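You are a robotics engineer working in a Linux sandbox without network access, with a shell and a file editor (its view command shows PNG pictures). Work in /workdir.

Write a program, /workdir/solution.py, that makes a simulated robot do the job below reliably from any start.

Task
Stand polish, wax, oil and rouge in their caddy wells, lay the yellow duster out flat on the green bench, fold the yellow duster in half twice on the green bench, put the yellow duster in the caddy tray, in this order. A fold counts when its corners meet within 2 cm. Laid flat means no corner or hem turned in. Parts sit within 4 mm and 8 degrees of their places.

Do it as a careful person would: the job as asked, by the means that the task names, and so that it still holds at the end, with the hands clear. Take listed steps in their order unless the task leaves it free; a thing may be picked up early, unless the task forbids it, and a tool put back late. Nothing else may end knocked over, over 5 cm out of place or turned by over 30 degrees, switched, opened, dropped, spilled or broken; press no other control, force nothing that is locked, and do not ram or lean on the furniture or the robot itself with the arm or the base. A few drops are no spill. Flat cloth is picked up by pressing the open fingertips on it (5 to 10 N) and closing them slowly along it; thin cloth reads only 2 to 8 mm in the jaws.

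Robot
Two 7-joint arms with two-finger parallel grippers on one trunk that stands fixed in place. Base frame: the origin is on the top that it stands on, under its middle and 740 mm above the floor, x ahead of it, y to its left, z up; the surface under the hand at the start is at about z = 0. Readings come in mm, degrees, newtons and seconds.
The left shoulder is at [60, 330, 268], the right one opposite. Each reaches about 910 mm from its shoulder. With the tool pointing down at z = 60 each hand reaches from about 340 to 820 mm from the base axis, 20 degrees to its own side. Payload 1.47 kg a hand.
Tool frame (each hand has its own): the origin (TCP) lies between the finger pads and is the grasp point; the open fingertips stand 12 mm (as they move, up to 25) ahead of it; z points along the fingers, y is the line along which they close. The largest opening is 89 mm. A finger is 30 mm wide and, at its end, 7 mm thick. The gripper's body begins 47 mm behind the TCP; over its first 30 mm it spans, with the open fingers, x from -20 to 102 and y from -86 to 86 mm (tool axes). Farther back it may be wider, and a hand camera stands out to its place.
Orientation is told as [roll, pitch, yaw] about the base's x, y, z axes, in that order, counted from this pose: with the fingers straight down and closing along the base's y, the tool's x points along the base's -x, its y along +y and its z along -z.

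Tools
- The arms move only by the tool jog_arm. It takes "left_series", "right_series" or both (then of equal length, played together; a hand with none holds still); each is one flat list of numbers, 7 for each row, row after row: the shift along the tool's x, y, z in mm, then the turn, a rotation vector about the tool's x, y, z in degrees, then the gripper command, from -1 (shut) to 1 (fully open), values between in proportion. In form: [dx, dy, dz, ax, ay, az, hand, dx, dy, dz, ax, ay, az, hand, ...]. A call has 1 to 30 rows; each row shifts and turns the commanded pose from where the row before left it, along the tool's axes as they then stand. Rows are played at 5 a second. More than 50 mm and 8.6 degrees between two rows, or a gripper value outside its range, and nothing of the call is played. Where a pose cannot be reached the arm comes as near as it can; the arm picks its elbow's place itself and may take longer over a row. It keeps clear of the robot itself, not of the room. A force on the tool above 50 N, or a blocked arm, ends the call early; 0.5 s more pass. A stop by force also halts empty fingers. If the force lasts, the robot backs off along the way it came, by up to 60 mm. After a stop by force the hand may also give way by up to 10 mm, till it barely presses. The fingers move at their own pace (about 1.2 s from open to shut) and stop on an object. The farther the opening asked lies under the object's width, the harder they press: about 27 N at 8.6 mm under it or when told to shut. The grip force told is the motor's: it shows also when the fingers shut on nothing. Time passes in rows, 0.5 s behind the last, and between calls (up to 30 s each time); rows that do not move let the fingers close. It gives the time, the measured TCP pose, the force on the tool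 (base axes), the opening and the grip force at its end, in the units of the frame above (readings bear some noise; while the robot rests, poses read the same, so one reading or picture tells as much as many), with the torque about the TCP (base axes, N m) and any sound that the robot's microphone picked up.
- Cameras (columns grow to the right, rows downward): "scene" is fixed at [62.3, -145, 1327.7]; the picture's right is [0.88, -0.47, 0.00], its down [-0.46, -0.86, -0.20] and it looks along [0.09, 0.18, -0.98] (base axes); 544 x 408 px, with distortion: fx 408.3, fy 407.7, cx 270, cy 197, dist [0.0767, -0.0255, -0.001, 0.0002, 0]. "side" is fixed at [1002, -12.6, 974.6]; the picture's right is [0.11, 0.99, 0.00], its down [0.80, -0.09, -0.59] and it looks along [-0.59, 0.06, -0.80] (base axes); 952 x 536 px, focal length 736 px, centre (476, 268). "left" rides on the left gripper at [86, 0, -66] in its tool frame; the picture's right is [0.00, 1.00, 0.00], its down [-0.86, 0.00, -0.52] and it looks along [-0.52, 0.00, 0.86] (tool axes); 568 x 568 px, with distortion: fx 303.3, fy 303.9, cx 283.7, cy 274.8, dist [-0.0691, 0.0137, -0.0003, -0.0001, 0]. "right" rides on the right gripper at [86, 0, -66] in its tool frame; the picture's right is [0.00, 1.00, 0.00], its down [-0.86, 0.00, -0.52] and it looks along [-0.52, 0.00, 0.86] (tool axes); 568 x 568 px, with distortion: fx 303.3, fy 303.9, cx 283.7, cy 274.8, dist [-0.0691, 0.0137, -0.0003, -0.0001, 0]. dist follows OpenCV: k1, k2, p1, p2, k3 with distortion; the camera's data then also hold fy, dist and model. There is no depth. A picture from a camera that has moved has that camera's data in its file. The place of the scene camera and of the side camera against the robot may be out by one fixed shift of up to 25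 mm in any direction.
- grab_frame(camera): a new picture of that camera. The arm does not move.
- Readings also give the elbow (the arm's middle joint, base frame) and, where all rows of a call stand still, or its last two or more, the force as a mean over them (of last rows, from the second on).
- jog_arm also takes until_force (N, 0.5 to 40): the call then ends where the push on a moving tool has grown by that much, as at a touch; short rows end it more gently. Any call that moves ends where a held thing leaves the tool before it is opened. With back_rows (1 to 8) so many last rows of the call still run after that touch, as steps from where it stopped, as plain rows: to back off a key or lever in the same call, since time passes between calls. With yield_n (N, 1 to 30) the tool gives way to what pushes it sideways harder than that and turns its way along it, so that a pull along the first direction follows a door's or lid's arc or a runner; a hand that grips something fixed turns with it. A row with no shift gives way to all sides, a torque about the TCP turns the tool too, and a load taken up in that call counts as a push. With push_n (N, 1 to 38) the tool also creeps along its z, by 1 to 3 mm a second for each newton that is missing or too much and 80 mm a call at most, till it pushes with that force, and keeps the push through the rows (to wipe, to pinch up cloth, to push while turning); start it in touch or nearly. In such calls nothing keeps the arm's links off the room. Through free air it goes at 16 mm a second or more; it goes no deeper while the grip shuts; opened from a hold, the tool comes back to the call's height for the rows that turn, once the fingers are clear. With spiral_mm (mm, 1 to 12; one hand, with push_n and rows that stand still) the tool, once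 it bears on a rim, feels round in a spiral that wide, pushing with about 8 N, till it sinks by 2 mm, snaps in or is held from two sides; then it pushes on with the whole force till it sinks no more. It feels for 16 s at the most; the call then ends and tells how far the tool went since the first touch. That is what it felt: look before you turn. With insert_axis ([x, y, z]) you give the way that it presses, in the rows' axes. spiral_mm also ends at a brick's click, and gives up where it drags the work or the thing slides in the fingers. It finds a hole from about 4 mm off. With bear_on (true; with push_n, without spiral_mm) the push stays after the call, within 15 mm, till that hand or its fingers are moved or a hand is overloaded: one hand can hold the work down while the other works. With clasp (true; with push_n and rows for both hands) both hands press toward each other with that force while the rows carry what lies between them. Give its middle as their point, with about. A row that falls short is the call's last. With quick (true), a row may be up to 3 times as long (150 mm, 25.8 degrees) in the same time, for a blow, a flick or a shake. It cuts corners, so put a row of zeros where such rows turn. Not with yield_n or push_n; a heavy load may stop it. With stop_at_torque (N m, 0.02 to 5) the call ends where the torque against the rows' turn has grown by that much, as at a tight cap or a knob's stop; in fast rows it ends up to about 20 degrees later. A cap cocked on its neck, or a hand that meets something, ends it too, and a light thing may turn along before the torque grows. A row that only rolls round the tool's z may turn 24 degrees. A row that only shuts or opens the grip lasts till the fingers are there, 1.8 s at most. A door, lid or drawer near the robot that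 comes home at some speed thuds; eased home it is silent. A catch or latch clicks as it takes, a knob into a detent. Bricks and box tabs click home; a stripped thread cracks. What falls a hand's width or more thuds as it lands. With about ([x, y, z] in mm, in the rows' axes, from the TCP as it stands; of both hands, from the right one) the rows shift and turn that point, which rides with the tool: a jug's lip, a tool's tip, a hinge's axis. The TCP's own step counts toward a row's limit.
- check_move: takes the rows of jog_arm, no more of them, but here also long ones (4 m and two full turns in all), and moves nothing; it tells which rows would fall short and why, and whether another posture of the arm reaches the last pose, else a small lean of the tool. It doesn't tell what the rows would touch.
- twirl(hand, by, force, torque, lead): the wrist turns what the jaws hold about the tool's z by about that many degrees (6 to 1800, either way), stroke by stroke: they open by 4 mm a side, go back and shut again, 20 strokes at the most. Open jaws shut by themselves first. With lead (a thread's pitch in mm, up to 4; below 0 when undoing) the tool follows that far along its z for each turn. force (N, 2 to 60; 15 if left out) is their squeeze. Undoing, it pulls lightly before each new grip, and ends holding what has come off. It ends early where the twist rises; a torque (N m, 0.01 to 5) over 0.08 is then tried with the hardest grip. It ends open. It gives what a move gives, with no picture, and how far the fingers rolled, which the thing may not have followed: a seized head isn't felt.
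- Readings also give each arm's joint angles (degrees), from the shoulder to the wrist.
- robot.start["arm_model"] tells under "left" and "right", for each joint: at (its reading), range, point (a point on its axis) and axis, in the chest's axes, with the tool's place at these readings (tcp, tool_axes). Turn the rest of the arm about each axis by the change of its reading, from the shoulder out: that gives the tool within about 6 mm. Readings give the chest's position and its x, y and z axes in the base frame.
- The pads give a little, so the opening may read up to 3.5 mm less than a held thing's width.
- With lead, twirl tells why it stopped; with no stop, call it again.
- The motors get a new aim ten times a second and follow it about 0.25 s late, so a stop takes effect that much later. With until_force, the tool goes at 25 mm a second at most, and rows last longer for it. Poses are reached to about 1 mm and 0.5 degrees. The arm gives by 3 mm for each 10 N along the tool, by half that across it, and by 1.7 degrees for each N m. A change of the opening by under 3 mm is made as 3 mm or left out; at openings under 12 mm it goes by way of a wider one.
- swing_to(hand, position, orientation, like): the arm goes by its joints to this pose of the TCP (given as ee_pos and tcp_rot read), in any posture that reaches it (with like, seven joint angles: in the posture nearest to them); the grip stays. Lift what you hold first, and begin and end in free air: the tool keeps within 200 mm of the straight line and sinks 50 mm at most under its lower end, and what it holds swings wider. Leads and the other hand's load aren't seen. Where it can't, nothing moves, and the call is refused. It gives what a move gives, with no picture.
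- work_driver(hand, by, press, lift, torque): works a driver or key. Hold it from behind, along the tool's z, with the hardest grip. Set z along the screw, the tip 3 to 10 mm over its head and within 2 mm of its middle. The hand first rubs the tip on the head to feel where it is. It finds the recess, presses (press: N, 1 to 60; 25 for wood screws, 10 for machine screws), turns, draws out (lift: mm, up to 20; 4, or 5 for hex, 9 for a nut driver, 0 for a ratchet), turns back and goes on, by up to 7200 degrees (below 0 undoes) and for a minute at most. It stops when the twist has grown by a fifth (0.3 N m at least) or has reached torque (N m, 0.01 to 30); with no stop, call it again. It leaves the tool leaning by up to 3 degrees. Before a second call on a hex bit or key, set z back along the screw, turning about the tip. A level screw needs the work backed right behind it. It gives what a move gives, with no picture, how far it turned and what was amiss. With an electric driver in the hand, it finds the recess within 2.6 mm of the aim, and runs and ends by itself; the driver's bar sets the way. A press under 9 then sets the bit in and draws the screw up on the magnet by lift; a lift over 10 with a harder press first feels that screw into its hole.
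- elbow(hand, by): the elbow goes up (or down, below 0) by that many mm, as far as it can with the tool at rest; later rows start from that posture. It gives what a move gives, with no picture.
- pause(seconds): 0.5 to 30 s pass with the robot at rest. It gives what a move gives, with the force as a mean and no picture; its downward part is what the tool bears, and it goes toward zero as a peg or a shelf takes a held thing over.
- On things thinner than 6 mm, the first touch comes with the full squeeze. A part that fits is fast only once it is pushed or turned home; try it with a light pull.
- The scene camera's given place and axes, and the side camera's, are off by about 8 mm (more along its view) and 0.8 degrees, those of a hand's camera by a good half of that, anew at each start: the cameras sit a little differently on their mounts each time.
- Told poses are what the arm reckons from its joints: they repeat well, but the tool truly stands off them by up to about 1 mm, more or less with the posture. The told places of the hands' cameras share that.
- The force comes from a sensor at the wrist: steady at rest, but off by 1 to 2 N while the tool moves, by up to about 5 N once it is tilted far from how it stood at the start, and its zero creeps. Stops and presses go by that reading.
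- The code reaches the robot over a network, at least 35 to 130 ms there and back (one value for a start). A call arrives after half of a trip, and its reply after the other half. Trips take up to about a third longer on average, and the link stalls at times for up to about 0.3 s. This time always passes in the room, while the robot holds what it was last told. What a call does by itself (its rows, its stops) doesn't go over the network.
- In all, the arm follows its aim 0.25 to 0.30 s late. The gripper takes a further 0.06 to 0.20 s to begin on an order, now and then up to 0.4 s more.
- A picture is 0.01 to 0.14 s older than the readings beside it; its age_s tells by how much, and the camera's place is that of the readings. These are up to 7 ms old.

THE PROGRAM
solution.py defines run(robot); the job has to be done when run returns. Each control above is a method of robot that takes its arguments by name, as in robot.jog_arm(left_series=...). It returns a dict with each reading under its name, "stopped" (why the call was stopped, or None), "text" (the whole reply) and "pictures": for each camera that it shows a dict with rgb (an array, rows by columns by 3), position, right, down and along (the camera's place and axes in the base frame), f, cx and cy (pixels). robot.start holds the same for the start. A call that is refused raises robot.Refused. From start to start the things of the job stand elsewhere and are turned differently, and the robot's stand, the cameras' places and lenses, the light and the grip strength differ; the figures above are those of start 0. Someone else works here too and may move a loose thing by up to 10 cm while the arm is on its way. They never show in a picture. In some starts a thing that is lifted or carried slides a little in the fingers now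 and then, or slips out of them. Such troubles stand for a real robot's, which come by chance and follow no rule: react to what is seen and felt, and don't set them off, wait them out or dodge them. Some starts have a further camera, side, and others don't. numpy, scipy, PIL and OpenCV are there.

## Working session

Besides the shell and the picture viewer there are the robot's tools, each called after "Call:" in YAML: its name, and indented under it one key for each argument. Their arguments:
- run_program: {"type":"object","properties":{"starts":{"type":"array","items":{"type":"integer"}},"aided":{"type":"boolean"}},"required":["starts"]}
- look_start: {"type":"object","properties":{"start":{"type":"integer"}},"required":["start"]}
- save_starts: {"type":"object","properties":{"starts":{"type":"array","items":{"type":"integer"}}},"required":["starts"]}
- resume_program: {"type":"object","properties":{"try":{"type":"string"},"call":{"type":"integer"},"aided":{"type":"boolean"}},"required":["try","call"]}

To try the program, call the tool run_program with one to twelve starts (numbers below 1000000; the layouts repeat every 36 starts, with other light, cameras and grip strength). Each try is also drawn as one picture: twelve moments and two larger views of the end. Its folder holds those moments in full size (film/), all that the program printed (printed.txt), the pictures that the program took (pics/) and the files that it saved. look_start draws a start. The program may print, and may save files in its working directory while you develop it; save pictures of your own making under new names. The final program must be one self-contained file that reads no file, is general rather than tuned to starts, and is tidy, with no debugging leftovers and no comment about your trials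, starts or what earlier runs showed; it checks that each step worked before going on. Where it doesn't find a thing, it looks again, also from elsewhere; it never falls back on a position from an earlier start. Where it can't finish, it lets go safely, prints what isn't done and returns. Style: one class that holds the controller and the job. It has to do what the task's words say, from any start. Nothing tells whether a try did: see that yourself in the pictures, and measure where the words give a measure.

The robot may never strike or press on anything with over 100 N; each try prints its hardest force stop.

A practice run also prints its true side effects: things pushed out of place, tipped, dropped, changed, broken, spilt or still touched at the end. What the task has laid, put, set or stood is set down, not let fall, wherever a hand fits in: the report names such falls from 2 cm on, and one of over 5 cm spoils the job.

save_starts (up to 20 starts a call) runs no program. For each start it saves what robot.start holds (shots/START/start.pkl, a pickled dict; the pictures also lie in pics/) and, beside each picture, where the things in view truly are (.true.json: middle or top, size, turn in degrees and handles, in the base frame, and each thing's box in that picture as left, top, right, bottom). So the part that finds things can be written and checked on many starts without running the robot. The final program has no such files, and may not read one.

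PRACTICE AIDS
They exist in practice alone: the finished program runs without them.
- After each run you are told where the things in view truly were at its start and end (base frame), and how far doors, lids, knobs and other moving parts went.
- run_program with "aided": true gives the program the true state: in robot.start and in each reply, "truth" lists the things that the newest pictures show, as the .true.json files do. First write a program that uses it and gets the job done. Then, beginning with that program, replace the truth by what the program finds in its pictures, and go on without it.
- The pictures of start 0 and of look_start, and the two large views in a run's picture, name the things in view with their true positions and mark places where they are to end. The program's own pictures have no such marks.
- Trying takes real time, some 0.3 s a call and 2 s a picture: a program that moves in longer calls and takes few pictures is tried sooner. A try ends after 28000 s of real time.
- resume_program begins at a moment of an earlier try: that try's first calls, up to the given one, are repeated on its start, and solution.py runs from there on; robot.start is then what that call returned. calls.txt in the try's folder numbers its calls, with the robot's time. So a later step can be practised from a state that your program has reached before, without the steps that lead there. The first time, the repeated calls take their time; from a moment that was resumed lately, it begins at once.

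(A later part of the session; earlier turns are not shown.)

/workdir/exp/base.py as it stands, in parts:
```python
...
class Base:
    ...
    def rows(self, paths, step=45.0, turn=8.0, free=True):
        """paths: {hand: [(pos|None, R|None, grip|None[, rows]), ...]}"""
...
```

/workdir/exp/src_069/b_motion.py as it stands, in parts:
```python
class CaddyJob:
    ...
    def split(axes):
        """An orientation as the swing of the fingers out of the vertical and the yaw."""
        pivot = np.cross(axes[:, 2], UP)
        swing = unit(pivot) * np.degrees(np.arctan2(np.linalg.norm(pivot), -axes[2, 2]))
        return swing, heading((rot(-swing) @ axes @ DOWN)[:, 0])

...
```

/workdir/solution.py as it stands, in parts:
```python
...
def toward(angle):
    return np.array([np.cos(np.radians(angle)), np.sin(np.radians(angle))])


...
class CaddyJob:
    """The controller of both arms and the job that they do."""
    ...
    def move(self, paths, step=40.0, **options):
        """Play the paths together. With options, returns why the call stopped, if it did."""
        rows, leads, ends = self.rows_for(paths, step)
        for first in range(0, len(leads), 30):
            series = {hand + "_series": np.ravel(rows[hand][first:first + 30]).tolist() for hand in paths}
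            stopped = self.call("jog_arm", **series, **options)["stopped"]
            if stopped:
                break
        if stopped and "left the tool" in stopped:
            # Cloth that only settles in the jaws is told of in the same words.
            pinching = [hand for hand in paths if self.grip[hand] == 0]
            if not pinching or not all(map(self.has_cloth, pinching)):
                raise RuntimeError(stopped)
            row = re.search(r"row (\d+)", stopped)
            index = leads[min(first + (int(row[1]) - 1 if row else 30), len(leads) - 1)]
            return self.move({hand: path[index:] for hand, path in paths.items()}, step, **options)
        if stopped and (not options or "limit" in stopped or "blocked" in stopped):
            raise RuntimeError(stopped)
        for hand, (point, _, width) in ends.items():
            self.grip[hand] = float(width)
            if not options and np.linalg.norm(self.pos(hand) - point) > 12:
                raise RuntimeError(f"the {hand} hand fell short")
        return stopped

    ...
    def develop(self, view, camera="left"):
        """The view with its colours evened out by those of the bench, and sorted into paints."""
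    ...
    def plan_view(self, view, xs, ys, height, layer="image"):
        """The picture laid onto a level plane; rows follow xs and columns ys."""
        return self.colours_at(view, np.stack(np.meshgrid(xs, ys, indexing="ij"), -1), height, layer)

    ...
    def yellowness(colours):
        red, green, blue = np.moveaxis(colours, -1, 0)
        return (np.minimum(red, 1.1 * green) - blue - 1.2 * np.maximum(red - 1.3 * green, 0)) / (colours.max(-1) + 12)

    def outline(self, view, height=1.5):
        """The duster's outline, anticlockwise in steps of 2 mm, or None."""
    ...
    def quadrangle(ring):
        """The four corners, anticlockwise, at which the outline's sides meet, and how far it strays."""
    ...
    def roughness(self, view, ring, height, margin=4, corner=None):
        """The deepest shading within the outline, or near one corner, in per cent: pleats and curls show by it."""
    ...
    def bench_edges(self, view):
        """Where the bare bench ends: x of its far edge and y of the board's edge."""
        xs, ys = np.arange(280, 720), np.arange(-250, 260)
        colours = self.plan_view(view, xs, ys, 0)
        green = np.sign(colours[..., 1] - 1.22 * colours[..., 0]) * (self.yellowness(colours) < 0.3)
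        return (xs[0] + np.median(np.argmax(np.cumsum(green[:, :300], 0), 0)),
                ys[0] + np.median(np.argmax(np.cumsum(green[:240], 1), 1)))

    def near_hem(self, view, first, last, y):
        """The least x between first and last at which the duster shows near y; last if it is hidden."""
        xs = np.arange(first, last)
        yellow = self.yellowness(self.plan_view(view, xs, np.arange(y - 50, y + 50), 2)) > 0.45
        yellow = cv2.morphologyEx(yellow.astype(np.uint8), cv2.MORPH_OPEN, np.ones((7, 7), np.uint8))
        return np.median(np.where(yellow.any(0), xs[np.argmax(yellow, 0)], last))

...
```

View /workdir/viz/n2.png

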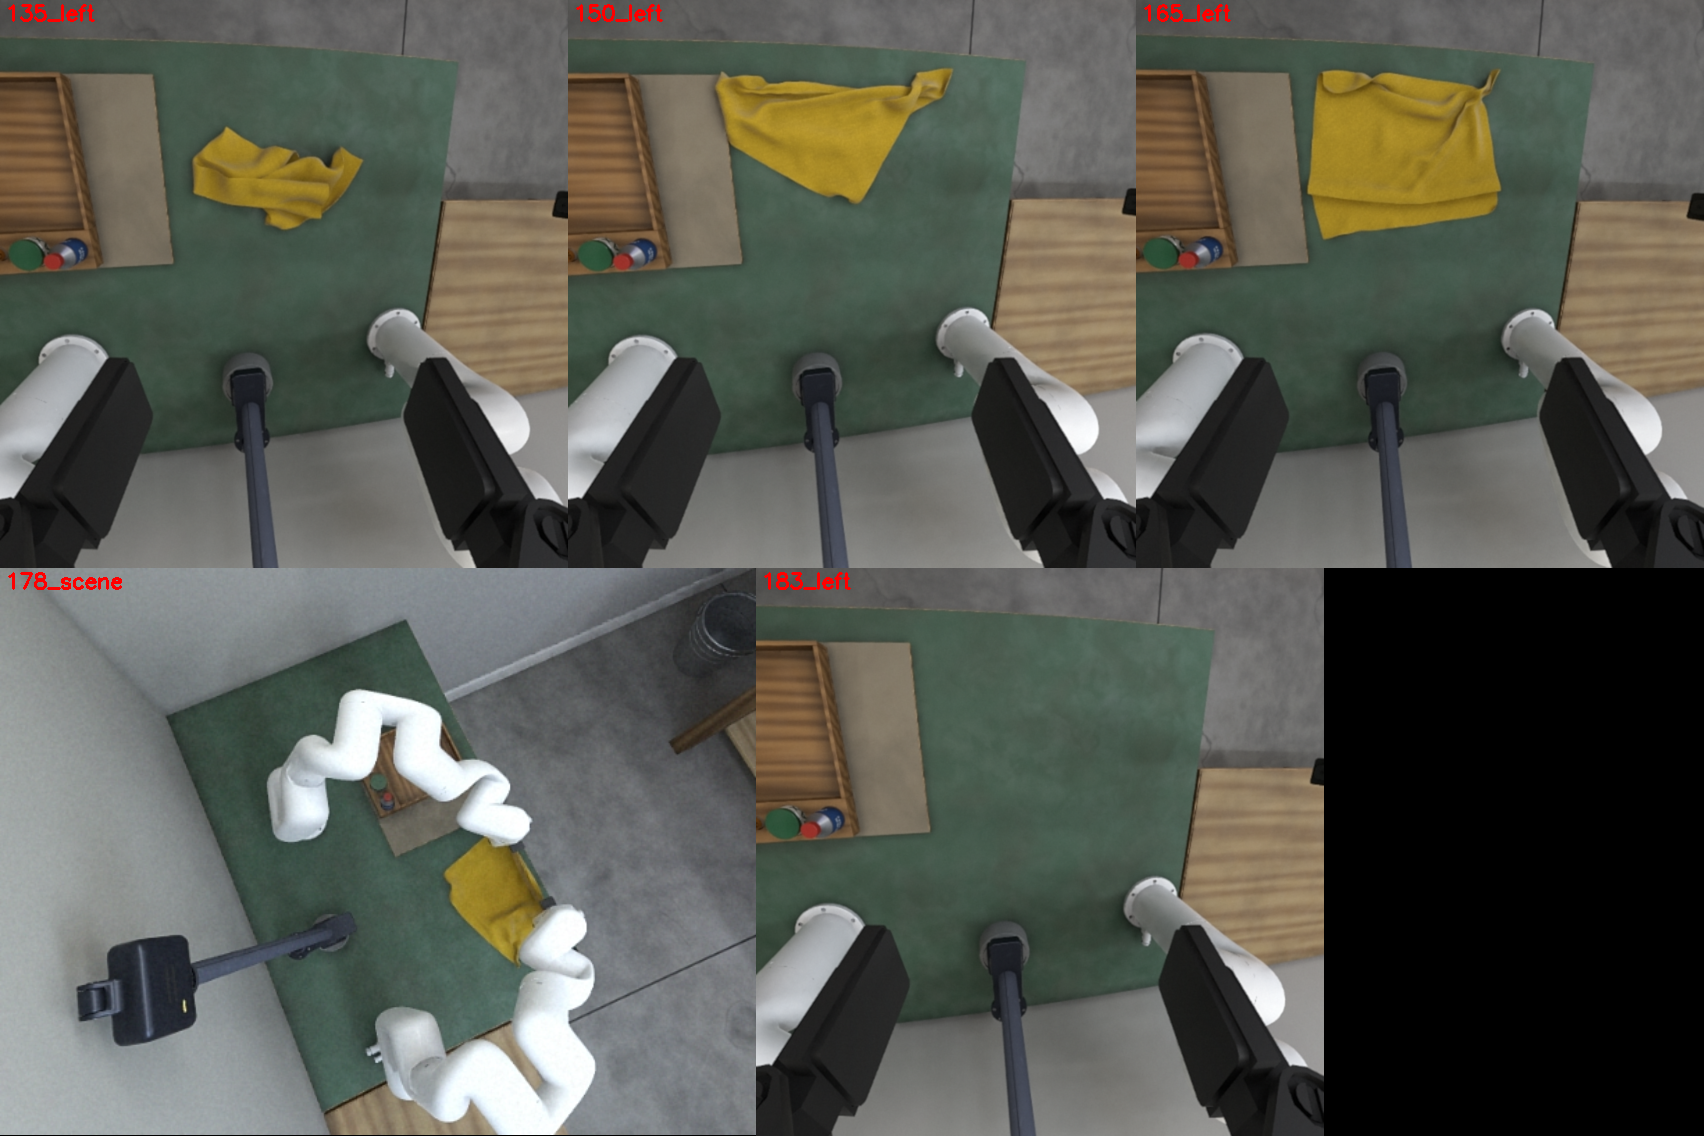

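```bash
cd /workdir; cat > /tmp/tr.py <<'E'
import cv2,numpy as np,glob,json,importlib.util,pickle,re
spec = importlib.util.spec_from_file_location("sol", "/workdir/solution.py"); S = importlib.util.module_from_spec(spec); spec.loader.exec_module(S)
class R: start={}
def load(f):
    d=json.load(open(f[:-3]+'json')); d={k:(np.array(v) if isinstance(v,list) else v) for k,v in d.items()}; d['rgb']=cv2.imread(f)[...,::-1]; d['opening']=88; return d
j=S.CaddyJob(R); rows=[]; tiles=[]
for run in sorted(glob.glob('/workdir/runs/069_start*')):
    fs=sorted(glob.glob(run+'/pics/*_scene.png'),key=lambda f:int(re.findall(r'(\d+)_scene',f)[0]))[1:]
    lefts=sorted(glob.glob(run+'/pics/*_left.png'),key=lambda f:int(re.findall(r'(\d+)_left',f)[0]))
    j.balance={}; j.develop(load(lefts[1]))
    sb,be=j.bench_edges(j.develop(load(fs[0]),'scene')); y=(70 if run[-3:] in('194','202') else 120)-200
    for f in fs[1:]:
        n=int(re.findall(r'(\d+)_scene',f)[0]); v=j.develop(load(f),'scene')
        xs=np.arange(sb-440,sb+60); yel=j.yellowness(j.plan_view(v,xs,np.arange(y-220,y+220),2))>0.45
        yel=cv2.morphologyEx(yel.astype(np.uint8),cv2.MORPH_OPEN,np.ones((7,7),np.uint8))
        hem=j.near_hem(v,sb-440,sb,y); back=np.clip(240-(sb-hem),0,90)
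        nx=[l for l in lefts if int(re.findall(r'(\d+)_left',l)[0])>n][0]
        ring=j.outline(j.develop(load(nx)))
        if ring is None: left=area=-1
        else:
            left=595-np.median([ring[np.abs(ring[:,1]-yy)<6,0].min(initial=595) for yy in np.arange(y-50,y+50,10)])
            area=cv2.contourArea(np.minimum(ring,[595,1e9]).astype(np.float32))/330**2
        rows.append((int(sb-hem),int(back),round(yel[:330].sum()/330**2,2),int(left),round(area,2),run[-3:],n))
for r in sorted(rows,key=lambda r:r[3])[:45]: print(r)
print(len(rows)); a=np.array([r[:5] for r in rows]); print(np.percentile(a,[5,25,50,75,95],axis=0))
E
timeout 250 python3 /tmp/tr.py
```

```text
(248, 0, np.float64(0.31), -1, -1, '193', 178)
(64, 90, np.float64(0.0), 88, 0.28, '194', 437)
(111, 90, np.float64(0.01), 100, 0.29, '192', 344)
(63, 90, np.float64(0.0), 111, 0.33, '194', 515)
(113, 90, np.float64(0.01), 115, 0.32, '200', 503)
(116, 90, np.float64(0.01), 117, 0.35, '202', 710)
(118, 90, np.float64(0.02), 118, 0.33, '202', 449)
(116, 90, np.float64(0.01), 119, 0.34, '200', 381)
(134, 90, np.float64(0.06), 142, 0.35, '196', 532)
(136, 90, np.float64(0.04), 145, 0.36, '196', 465)
(214, 25, np.float64(0.09), 152, 0.35, '198', 1117)
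(239, 1, np.float64(0.39), 161, 0.5, '197', 248)
(174, 65, np.float64(0.14), 168, 0.41, '201', 158)
(232, 8, np.float64(0.22), 174, 0.53, '194', 244)
(235, 5, np.float64(0.36), 179, 0.55, '197', 222)
(179, 61, np.float64(0.16), 185, 0.48, '196', 337)
(213, 27, np.float64(0.3), 186, 0.55, '196', 220)
(236, 4, np.float64(0.33), 199, 0.54, '201', 183)
(252, 0, np.float64(0.35), 204, 0.52, '198', 934)
(255, 0, np.float64(0.2), 205, 0.62, '200', 461)
(271, 0, np.float64(0.44), 206, 0.63, '191', 276)
(226, 13, np.float64(0.31), 207, 0.6, '198', 723)
(230, 10, np.float64(0.23), 208, 0.62, '200', 610)
(252, 0, np.float64(0.36), 211, 0.62, '198', 785)
(248, 0, np.float64(0.35), 211, 0.6, '198', 1034)
(257, 0, np.float64(0.29), 212, 0.64, '200', 424)
(239, 0, np.float64(0.37), 212, 0.62, '202', 829)
(294, 0, np.float64(0.53), 216, 0.66, '192', 241)
(242, 0, np.float64(0.3), 219, 0.66, '198', 1165)
(289, 0, np.float64(0.52), 221, 0.67, '192', 382)
(293, 0, np.float64(0.53), 222, 0.69, '197', 285)
(283, 0, np.float64(0.51), 222, 0.68, '197', 445)
(274, 0, np.float64(0.46), 223, 0.67, '192', 190)
(289, 0, np.float64(0.52), 223, 0.68, '192', 216)
(294, 0, np.float64(0.54), 223, 0.68, '192', 266)
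(291, 0, np.float64(0.53), 223, 0.68, '192', 303)
(254, 0, np.float64(0.38), 223, 0.67, '202', 284)
(280, 0, np.float64(0.27), 224, 0.62, '194', 281)
(286, 0, np.float64(0.33), 224, 0.69, '194', 305)
(282, 0, np.float64(0.29), 225, 0.67, '194', 397)
(290, 0, np.float64(0.34), 225, 0.68, '194', 474)
(295, 0, np.float64(0.55), 225, 0.68, '198', 267)
(283, 0, np.float64(0.41), 225, 0.67, '200', 313)
(291, 0, np.float64(0.39), 226, 0.68, '198', 582)
(248, 0, np.float64(0.36), 228, 0.65, '196', 257)
82
[[1.1600e+02 0.0000e+00 1.0000e-02 1.1510e+02 3.3000e-01]
 [2.4350e+02 0.0000e+00 3.1000e-01 2.0625e+02 6.0000e-01]
 [2.8650e+02 0.0000e+00 4.3000e-01 2.2500e+02 6.8000e-01]
 [2.9275e+02 0.0000e+00 5.3000e-01 2.3200e+02 7.0000e-01]
 [2.9695e+02 9.0000e+01 5.5000e-01 2.3795e+02 7.1000e-01]]
```

```bash
cd /workdir; awk '$2>1070 && $2<1116' runs/069_start198/calls.txt | tr '\n' ';'; echo; python3 - <<'E'
import cv2,numpy as np,glob,re
def tile(f,t,crop=None,size=380):
    im=cv2.imread(f)
    if crop: im=im[crop[1]:crop[3],crop[0]:crop[2]]
    im=cv2.resize(im,(size,size)); cv2.putText(im,t,(4,16),0,0.55,(0,0,255),2); return im
def pic_at(run,t,before=True):
    g=[float(l.split()[1]) for l in open(run+'/calls.txt') if 'grab_frame' in l]
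    fs=sorted([f for f in glob.glob(run+'/pics/*.png') if '/000_' not in f],key=lambda f:int(re.findall(r'/(\d+)_[a-z]+\.png',f)[0]))
    assert len(g)==len(fs),(len(g),len(fs))
    return fs[max(i for i,x in enumerate(g) if x<=t+0.6)]
T=[]
for run in sorted(glob.glob('runs/069_start*')):
    for l in open(run+'/printed.txt'):
        if re.search(r's: the duster is in the tray',l): T.append(tile(pic_at(run,float(l.split()[0])),run[-3:]+' end',(110,10,460,360)))
r='runs/069_start198'
for t in (1085,1101,1125): T.append(tile(pic_at(r,t),'198 t<=%d'%t))
T+= [np.zeros_like(T[0])]*(15-len(T))
cv2.imwrite('viz/n2.png',np.vstack([np.hstack(T[i:i+5]) for i in (0,5,10)]))
T=[]
for run in sorted(glob.glob('runs/069_start*')):
    L=[l for l in open(run+'/printed.txt')]
    for key in ('lies flat','folded once','folded twice'):
        m=[l for l in L if key in l]
        if m: T.append(tile(pic_at(run,float(m[-1].split()[0])),run[-3:]+' '+key,(130,10,450,330),215))
T+= [np.zeros_like(T[0])]*(36-len(T))
cv2.imwrite('viz/n3.png',np.vstack([np.hstack(T[i:i+9]) for i in range(0,36,9)]))
E
```

```text
447 1071.7 s jog_arm;448 1073.7 s jog_arm;449 1079.6 s jog_arm;450 1081.0 s jog_arm;451 1084.1 s jog_arm;452 1087.3 s jog_arm;453 1088.2 s elbow;454 1088.3 s grab_frame;455 1091.7 s jog_arm;456 1092.6 s elbow;457 1093.9 s elbow;458 1095.1 s jog_arm;459 1096.9 s jog_arm;460 1098.1 s jog_arm;461 1102.4 s jog_arm;462 1104.7 s jog_arm;463 1106.1 s jog_arm;464 1109.4 s jog_arm;465 1110.3 s elbow;466 1110.4 s grab_frame;467 1113.9 s jog_arm;468 1114.8 s elbow;
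```

View /workdir/viz/n2.png

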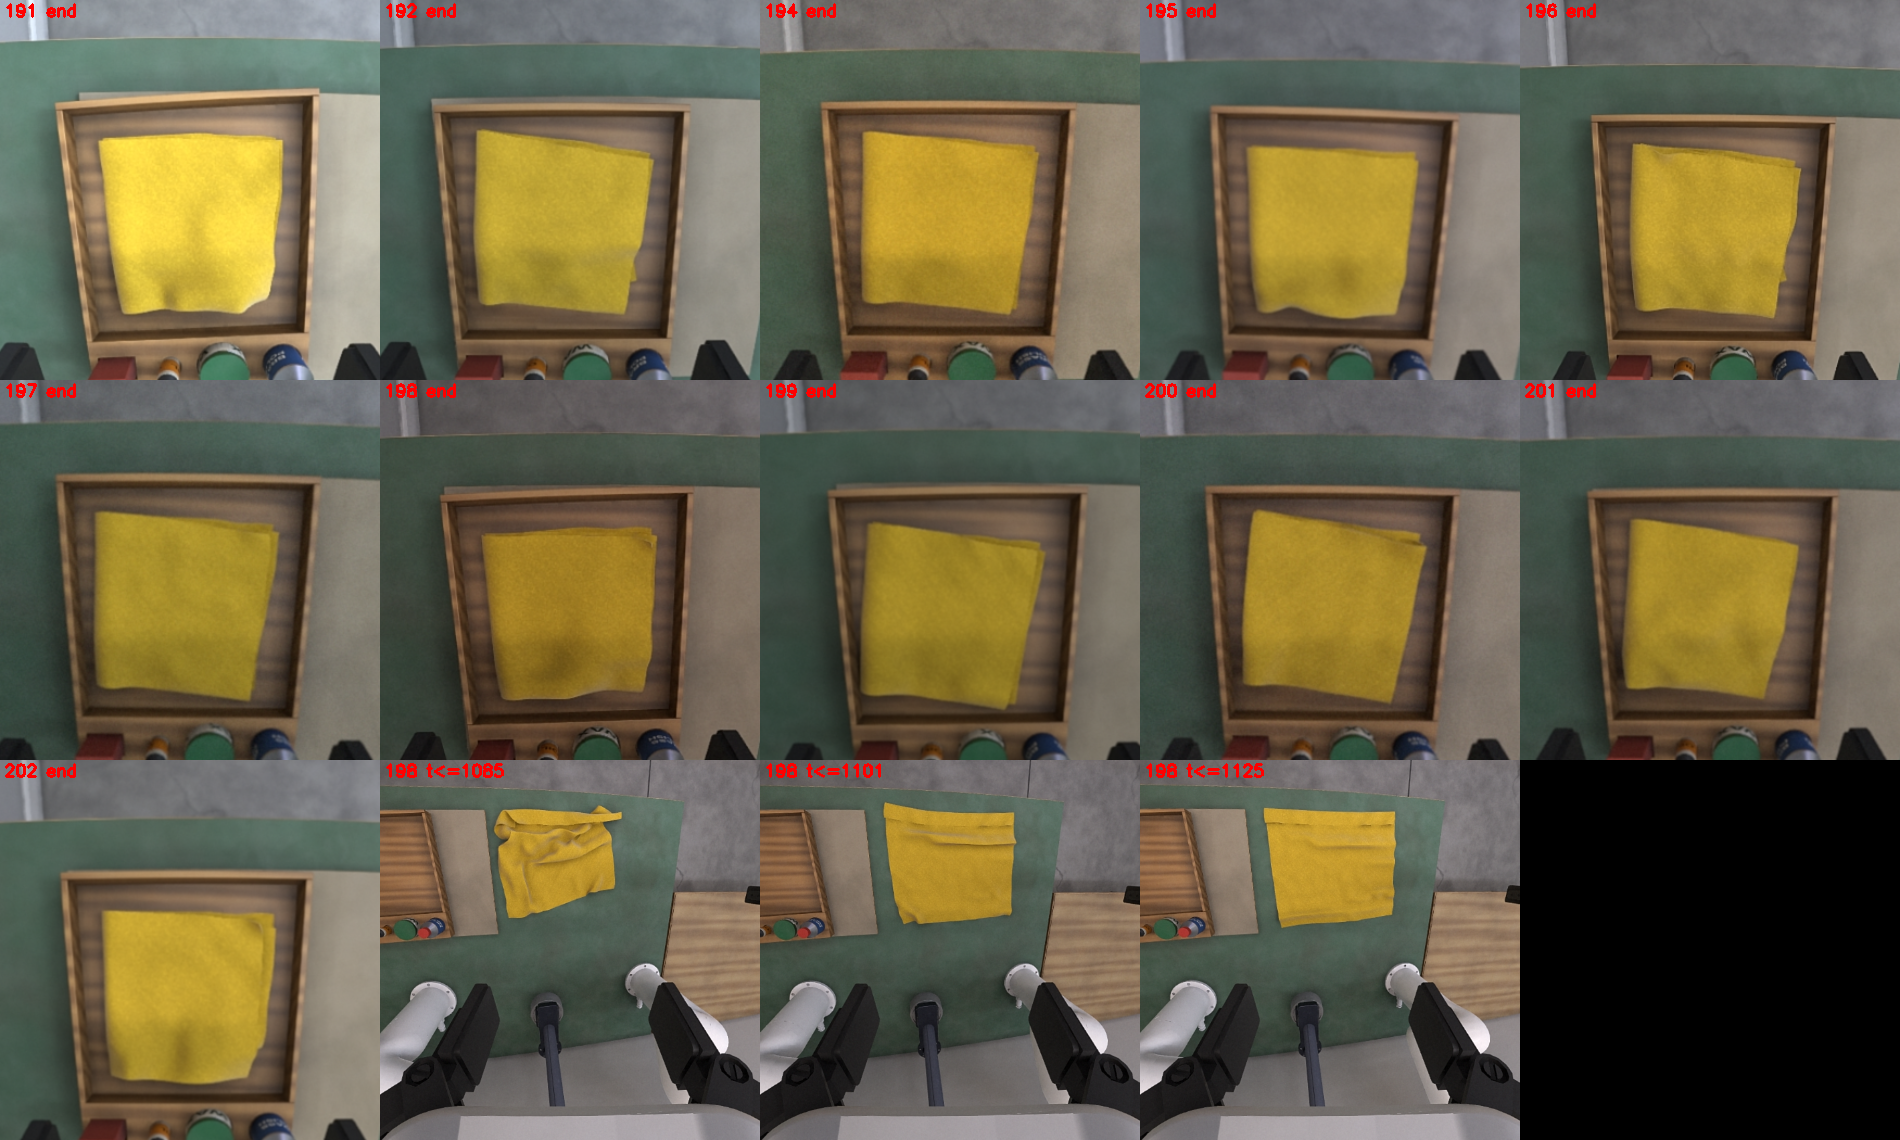

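View /workdir/viz/n3.png

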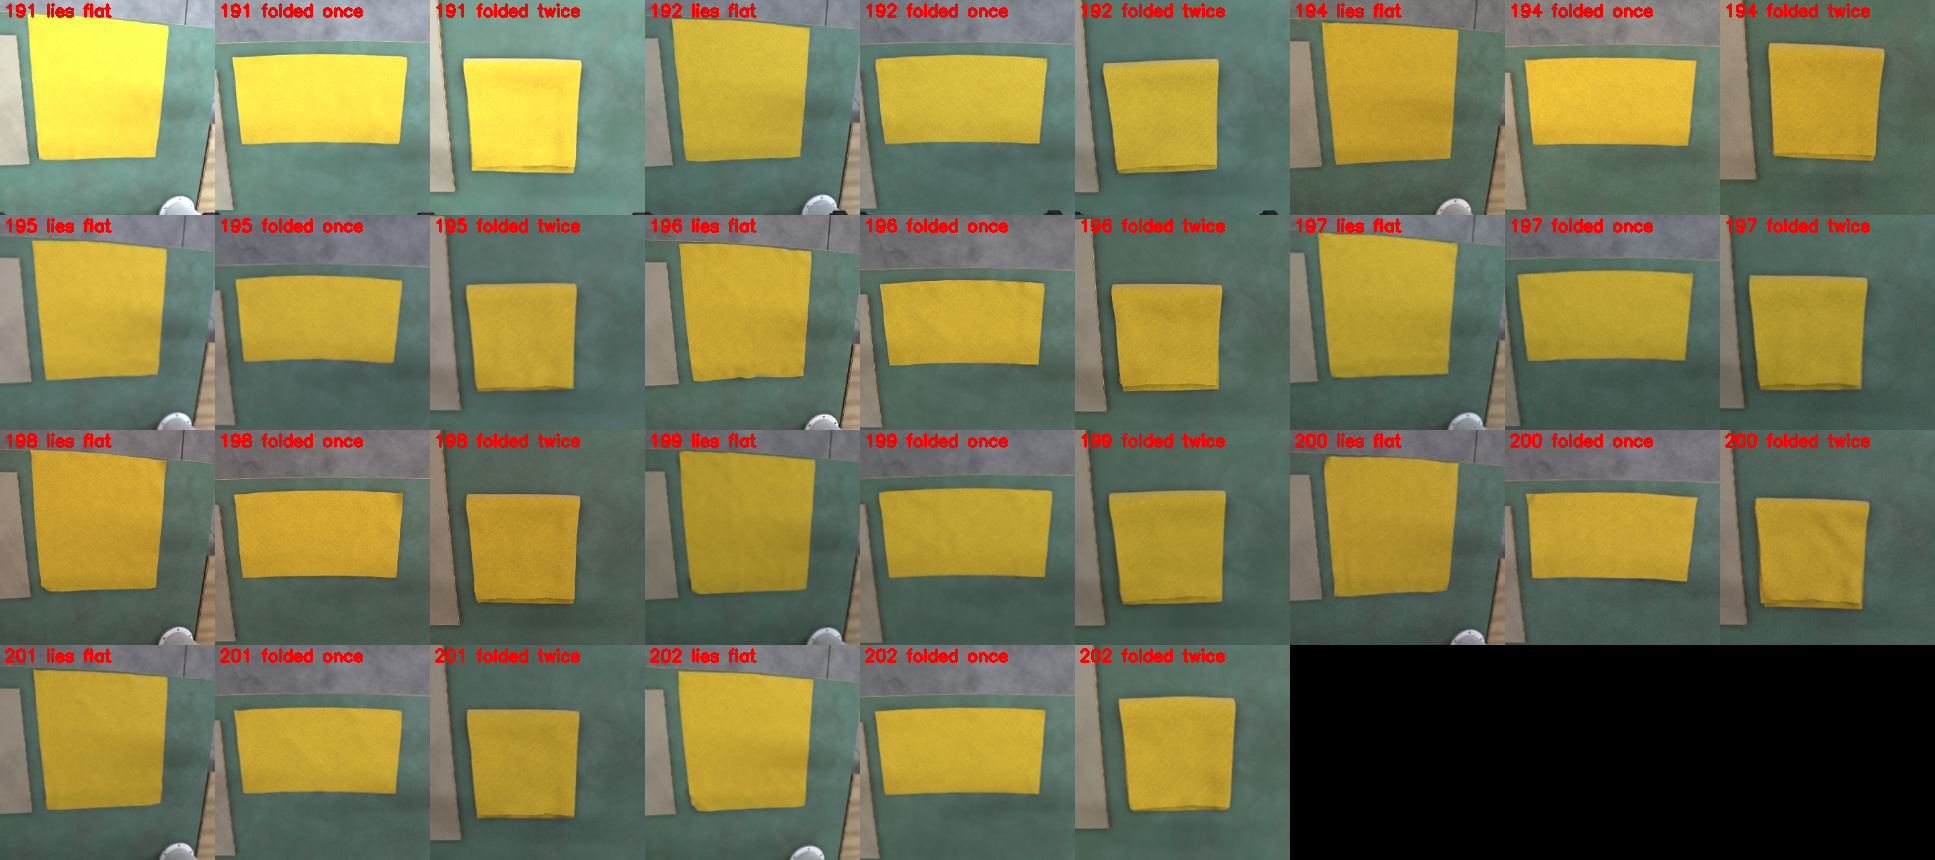

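```bash
cd /workdir; cat > /tmp/ck.py <<'E'
import cv2,numpy as np,glob,json,importlib.util,re
spec = importlib.util.spec_from_file_location("sol", "/workdir/solution.py"); S = importlib.util.module_from_spec(spec); spec.loader.exec_module(S)
class R: start={}
def load(f):
    d=json.load(open(f[:-3]+'json')); d={k:(np.array(v) if isinstance(v,list) else v) for k,v in d.items()}; d['rgb']=cv2.imread(f)[...,::-1]; d['opening']=88; return d
def pics(run):
    g=[float(l.split()[1]) for l in open(run+'/calls.txt') if 'grab_frame' in l]
    return g,sorted([f for f in glob.glob(run+'/pics/*.png') if '/000_' not in f],key=lambda f:int(re.findall(r'/(\d+)_[a-z]+\.png',f)[0]))
END={191:[[508,286,15],[505,285,16],[506,280,19],[502,285,21]],192:[[491,258,22],[492,263,23],[497,260,15],[495,264,21]],194:[[502,215,19],[501,223,29],[508,218,16],[507,221,18]],195:[[511,266,15],[508,269,17],[502,263,19],[503,268,22]],196:[[497,264,22],[497,272,27],[505,268,15],[505,274,17]],197:[[498,269,27],[497,278,26],[506,272,15],[504,280,25]],198:[[509,269,17],[506,270,21],[502,264,21],[495,272,33]],199:[[486,272,23],[494,279,17],[495,275,15],[487,280,23]],200:[[494,263,32],[507,273,15],[506,267,20],[496,267,32]],201:[[495,267,18],[495,273,20],[494,266,15],[496,270,17]],202:[[494,217,19],[496,235,35],[507,219,18],[504,221,21]]}
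j=S.CaddyJob(R); T=[]
def meas(view,folds,loose,floor):
    h=floor+4*folds; ring=j.outline(view,h); c,_,wavy=j.quadrangle(ring)
    ex=np.sort(np.linalg.norm(c-np.roll(c,1,0),axis=1))-330/np.array([2,2,folds,folds]); st=[c[np.argmax(c@S.toward(a))] for a in loose]
    return 'ex',np.round(ex).astype(int).tolist(),'blunt %.1f'%max(np.linalg.norm(ring-s,axis=1).min() for s in st),'wavy %.1f'%wavy,'shade',[round(float(max(j.roughness(view,ring,h,m,s) for s in st)),1) for m in ((4,7,10,13,17) if folds==2 else (7,))],'ridge %.1f'%j.roughness(view,ring,h,2+9*folds)
for run in sorted(glob.glob('/workdir/runs/069_start*')):
    g,fs=pics(run); j.balance={}; j.develop(load(fs[0])); n=int(run[-3:]); L=[l for l in open(run+'/printed.txt') if 'left the tool' not in l and ' s: ' in l]
    for prev,l in zip(L,L[1:]):
        stage={'lies flat':1,'folded once':2,'folded twice':3}.get(prev.split('duster ')[-1].replace('is ','').strip())
        if not stage or 'slid' in l: continue
        t=float(l.split()[0]); f=fs[max(i for i,x in enumerate(g) if x<=t+0.6)]; v=j.develop(load(f))
        m=meas(v,*((1,(45,-45),0),(2,[135],0),(2,[-45],14))[stage-1]); e=''
        if 'in the tray' in l:
            c=np.array(END[n]); e='TRUE %.1f / flat %.1f'%(np.linalg.norm(c-c[:,None],axis=2).max(),np.linalg.norm((c-c[:,None])[...,:2],axis=2).max())
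        print(stage,n,int(t),'REJ' if 'anew' in l else 'ok ',*m,e)
        if stage==3:
            im=cv2.resize(cv2.imread(f)[50:230,270:450],(380,380),interpolation=cv2.INTER_CUBIC); cv2.putText(im,'%d %d %s'%(n,t,e[:9] or 'REJ'),(4,16),0,0.55,(0,0,255),2); T.append(im)
T+=[0*T[0]]*(20-len(T)); cv2.imwrite('/workdir/viz/n2.png',np.vstack([np.hstack(T[i:i+5]) for i in (0,5,10,15)]))
E
timeout 250 python3 /tmp/ck.py | sort -s -k1,1
```

```text
1 191 560 ok  ex [5, 6, 12, 14] blunt 3.6 wavy 4.5 shade [0.9] ridge 2.7 
1 192 648 ok  ex [164, 166, 3, 4] blunt 3.2 wavy 6.6 shade [2.1] ridge 2.3 
1 192 681 REJ ex [-10, 1, 7, 9] blunt 9.0 wavy 15.0 shade [4.2] ridge 12.5 
1 192 863 ok  ex [1, 2, 3, 9] blunt 3.8 wavy 4.9 shade [1.9] ridge 2.8 
1 194 630 ok  ex [2, 2, 4, 6] blunt 3.4 wavy 5.7 shade [1.7] ridge 3.2 
1 194 837 REJ ex [-2, -1, -1, 3] blunt 6.3 wavy 13.9 shade [4.2] ridge 19.4 
1 194 1012 REJ ex [-1, 1, 3, 8] blunt 2.3 wavy 6.5 shade [1.8] ridge 10.8 
1 194 1163 ok  ex [1, 1, 5, 7] blunt 2.3 wavy 3.7 shade [1.7] ridge 2.4 
1 195 512 ok  ex [-2, -2, -5, 1] blunt 2.0 wavy 8.1 shade [1.6] ridge 2.4 
1 196 670 REJ ex [-4, -3, -6, -4] blunt 1.7 wavy 5.4 shade [8.7] ridge 3.4 
1 196 955 REJ ex [-5, -4, -3, -2] blunt 1.4 wavy 3.9 shade [8.8] ridge 3.1 
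1 196 1433 ok  ex [-3, -2, -7, -3] blunt 3.7 wavy 5.9 shade [3.2] ridge 3.1 
1 197 613 ok  ex [6, 8, 11, 14] blunt 2.2 wavy 4.4 shade [3.1] ridge 2.9 
1 197 978 ok  ex [6, 7, 11, 17] blunt 3.0 wavy 5.2 shade [3.0] ridge 3.1 
1 198 744 ok  ex [1, 2, 4, 8] blunt 4.4 wavy 6.0 shade [4.0] ridge 2.9 
1 198 1194 ok  ex [-4, 2, 1, 3] blunt 3.7 wavy 6.7 shade [2.4] ridge 3.5 
1 198 1309 ok  ex [1, 1, 2, 4] blunt 2.7 wavy 6.4 shade [2.2] ridge 2.7 
1 198 1832 ok  ex [1, 1, 3, 4] blunt 2.2 wavy 4.9 shade [2.2] ridge 2.5 
1 198 2416 ok  ex [-9, 0, 7, 8] blunt 3.6 wavy 8.8 shade [3.3] ridge 3.4 
1 198 2638 ok  ex [-1, 2, 3, 4] blunt 2.4 wavy 4.7 shade [5.8] ridge 3.5 
1 199 855 ok  ex [5, 5, 7, 15] blunt 4.4 wavy 5.2 shade [1.9] ridge 2.8 
1 200 729 REJ ex [2, 3, 3, 10] blunt 3.3 wavy 6.1 shade [6.2] ridge 2.6 
1 200 1011 REJ ex [2, 3, 2, 6] blunt 4.9 wavy 7.4 shade [5.3] ridge 4.6 
1 200 1522 ok  ex [1, 2, 4, 10] blunt 4.0 wavy 6.0 shade [3.0] ridge 3.1 
1 200 1918 ok  ex [2, 3, 5, 7] blunt 1.0 wavy 5.1 shade [6.0] ridge 2.8 
1 201 491 ok  ex [0, 1, 1, 3] blunt 3.8 wavy 5.0 shade [2.0] ridge 2.6 
1 202 889 REJ ex [1, 1, 1, 5] blunt 1.9 wavy 5.8 shade [8.8] ridge 7.9 
1 202 1056 ok  ex [0, 1, 3, 7] blunt 2.2 wavy 3.7 shade [3.3] ridge 2.9 
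1 202 1458 REJ ex [0, 1, 4, 6] blunt 3.1 wavy 6.2 shade [5.2] ridge 2.9 
1 202 2139 ok  ex [1, 1, 6, 6] blunt 1.8 wavy 4.7 shade [1.6] ridge 2.5 
2 191 612 ok  ex [2, 5, 7, 11] blunt 1.1 wavy 2.9 shade [8.5, 4.9, 1.7, 1.7, 1.7] ridge 2.2 
2 192 921 ok  ex [-1, 1, 2, 9] blunt 4.5 wavy 4.3 shade [10.8, 8.8, 2.2, 1.9, 1.9] ridge 2.3 
2 194 685 REJ ex [-2, -2, 1, 5] blunt 1.1 wavy 2.3 shade [10.2, 8.9, 8.5, 9.3, 7.7] ridge 4.5 
2 194 1215 ok  ex [-1, -1, 1, 6] blunt 2.6 wavy 3.2 shade [8.3, 4.1, 1.9, 1.9, 1.8] ridge 2.6 
2 195 570 ok  ex [-6, -2, -2, 3] blunt 3.9 wavy 3.4 shade [9.0, 2.0, 2.1, 2.2, 2.4] ridge 2.9 
2 196 1489 ok  ex [-8, -4, -2, 2] blunt 4.9 wavy 3.9 shade [12.6, 13.1, 3.1, 2.5, 2.2] ridge 2.9 
2 197 668 ok  ex [6, 6, 7, 14] blunt 2.0 wavy 3.9 shade [7.2, 8.1, 8.3, 3.4, 2.4] ridge 3.3 
2 197 1033 ok  ex [3, 6, 8, 14] blunt 4.1 wavy 4.4 shade [13.7, 16.3, 5.5, 2.4, 2.2] ridge 2.7 
2 198 798 ok  ex [-2, 0, 1, 9] blunt 4.2 wavy 4.9 shade [14.2, 8.2, 2.4, 2.0, 1.9] ridge 2.8 
2 198 1366 ok  ex [-1, -1, 0, 9] blunt 2.0 wavy 3.3 shade [10.1, 10.8, 6.2, 2.2, 2.5] ridge 3.1 
2 198 1884 ok  ex [-5, -3, 2, 11] blunt 4.9 wavy 6.5 shade [9.3, 9.8, 7.8, 3.0, 1.8] ridge 4.5 
2 198 2694 ok  ex [-2, -2, 0, 6] blunt 2.7 wavy 4.5 shade [14.5, 5.0, 2.1, 1.9, 2.0] ridge 2.9 
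2 199 909 ok  ex [2, 4, 4, 11] blunt 4.6 wavy 4.6 shade [10.6, 4.3, 1.8, 1.8, 1.7] ridge 2.4 
2 200 1970 ok  ex [-1, 0, 6, 7] blunt 6.5 wavy 3.9 shade [11.0, 12.6, 11.5, 2.8, 2.5] ridge 4.7 
2 201 549 ok  ex [-4, -3, -2, 4] blunt 1.1 wavy 3.8 shade [7.2, 2.2, 1.9, 1.8, 1.7] ridge 2.6 
2 202 1108 ok  ex [-2, -1, -1, 6] blunt 1.1 wavy 2.5 shade [11.6, 5.4, 2.0, 1.7, 1.5] ridge 2.6 
2 202 2208 ok  ex [-1, 1, 2, 7] blunt 5.0 wavy 4.7 shade [6.7, 2.1, 1.9, 2.0, 1.9] ridge 2.8 
3 191 672 ok  ex [-12, -2, 7, 8] blunt 4.2 wavy 12.1 shade [3.8, 4.0, 3.8, 2.9, 2.8] ridge 7.3 TRUE 8.5 / flat 6.4
3 192 987 ok  ex [-12, -5, 2, 5] blunt 4.3 wavy 4.5 shade [4.1, 2.9, 2.8, 2.8, 2.6] ridge 4.2 TRUE 9.9 / flat 7.2
3 194 1280 ok  ex [-4, -1, 2, 3] blunt 3.8 wavy 4.7 shade [5.2, 3.8, 2.2, 2.0, 2.0] ridge 4.7 TRUE 15.6 / flat 8.6
3 195 635 ok  ex [-18, -10, -8, -4] blunt 4.6 wavy 11.6 shade [5.9, 2.1, 1.9, 1.8, 1.9] ridge 4.8 TRUE 10.8 / flat 9.5
3 196 1549 ok  ex [-21, -10, -6, -2] blunt 6.5 wavy 5.5 shade [8.3, 2.8, 2.5, 2.6, 2.1] ridge 4.6 TRUE 15.0 / flat 12.8
3 197 734 REJ ex [-34, -24, 3, 9] blunt 0.8 wavy 65.3 shade [5.3, 5.7, 6.4, 6.0, 5.0] ridge 10.5 
3 197 1096 ok  ex [-1, 9, 10, 11] blunt 7.5 wavy 5.5 shade [8.6, 5.7, 5.0, 4.3, 3.1] ridge 4.4 TRUE 15.4 / flat 12.5
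3 198 862 REJ ex [-27, -3, 0, 8] blunt 6.8 wavy 10.6 shade [8.6, 2.3, 2.4, 2.4, 2.4] ridge 4.7 
3 198 1432 REJ ex [1, 1, 7, 7] blunt 6.3 wavy inf shade [7.4, 4.5, 3.4, 3.3, 3.4] ridge 6.3 
3 198 1944 REJ ex [-11, -9, -5, 5] blunt 7.0 wavy 23.2 shade [5.9, 2.8, 2.9, 3.2, 2.6] ridge 6.9 
3 198 2762 ok  ex [-15, -7, -2, -2] blunt 5.0 wavy 8.2 shade [8.7, 8.3, 6.2, 2.6, 2.5] ridge 5.1 TRUE 21.5 / flat 14.3
3 199 972 ok  ex [-2, 4, 4, 7] blunt 7.4 wavy 6.7 shade [8.6, 3.4, 3.5, 3.6, 2.6] ridge 4.1 TRUE 12.4 / flat 10.6
3 200 2030 ok  ex [-8, 2, 6, 7] blunt 9.2 wavy 8.4 shade [8.6, 6.5, 4.8, 5.6, 6.0] ridge 4.3 TRUE 23.6 / flat 16.4
3 201 611 ok  ex [-18, -5, -5, 6] blunt 4.2 wavy 9.4 shade [2.4, 2.4, 2.2, 2.1, 2.0] ridge 5.1 TRUE 8.7 / flat 7.1
3 202 1174 REJ ex [-22, -10, -2, 3] blunt 5.6 wavy 9.1 shade [6.9, 2.1, 1.9, 1.9, 1.9] ridge 4.9 
3 202 2272 ok  ex [-23, -4, -2, 3] blunt 3.7 wavy 9.7 shade [11.0, 11.7, 11.0, 8.4, 3.8] ridge 7.2 TRUE 25.8 / flat 19.4
```

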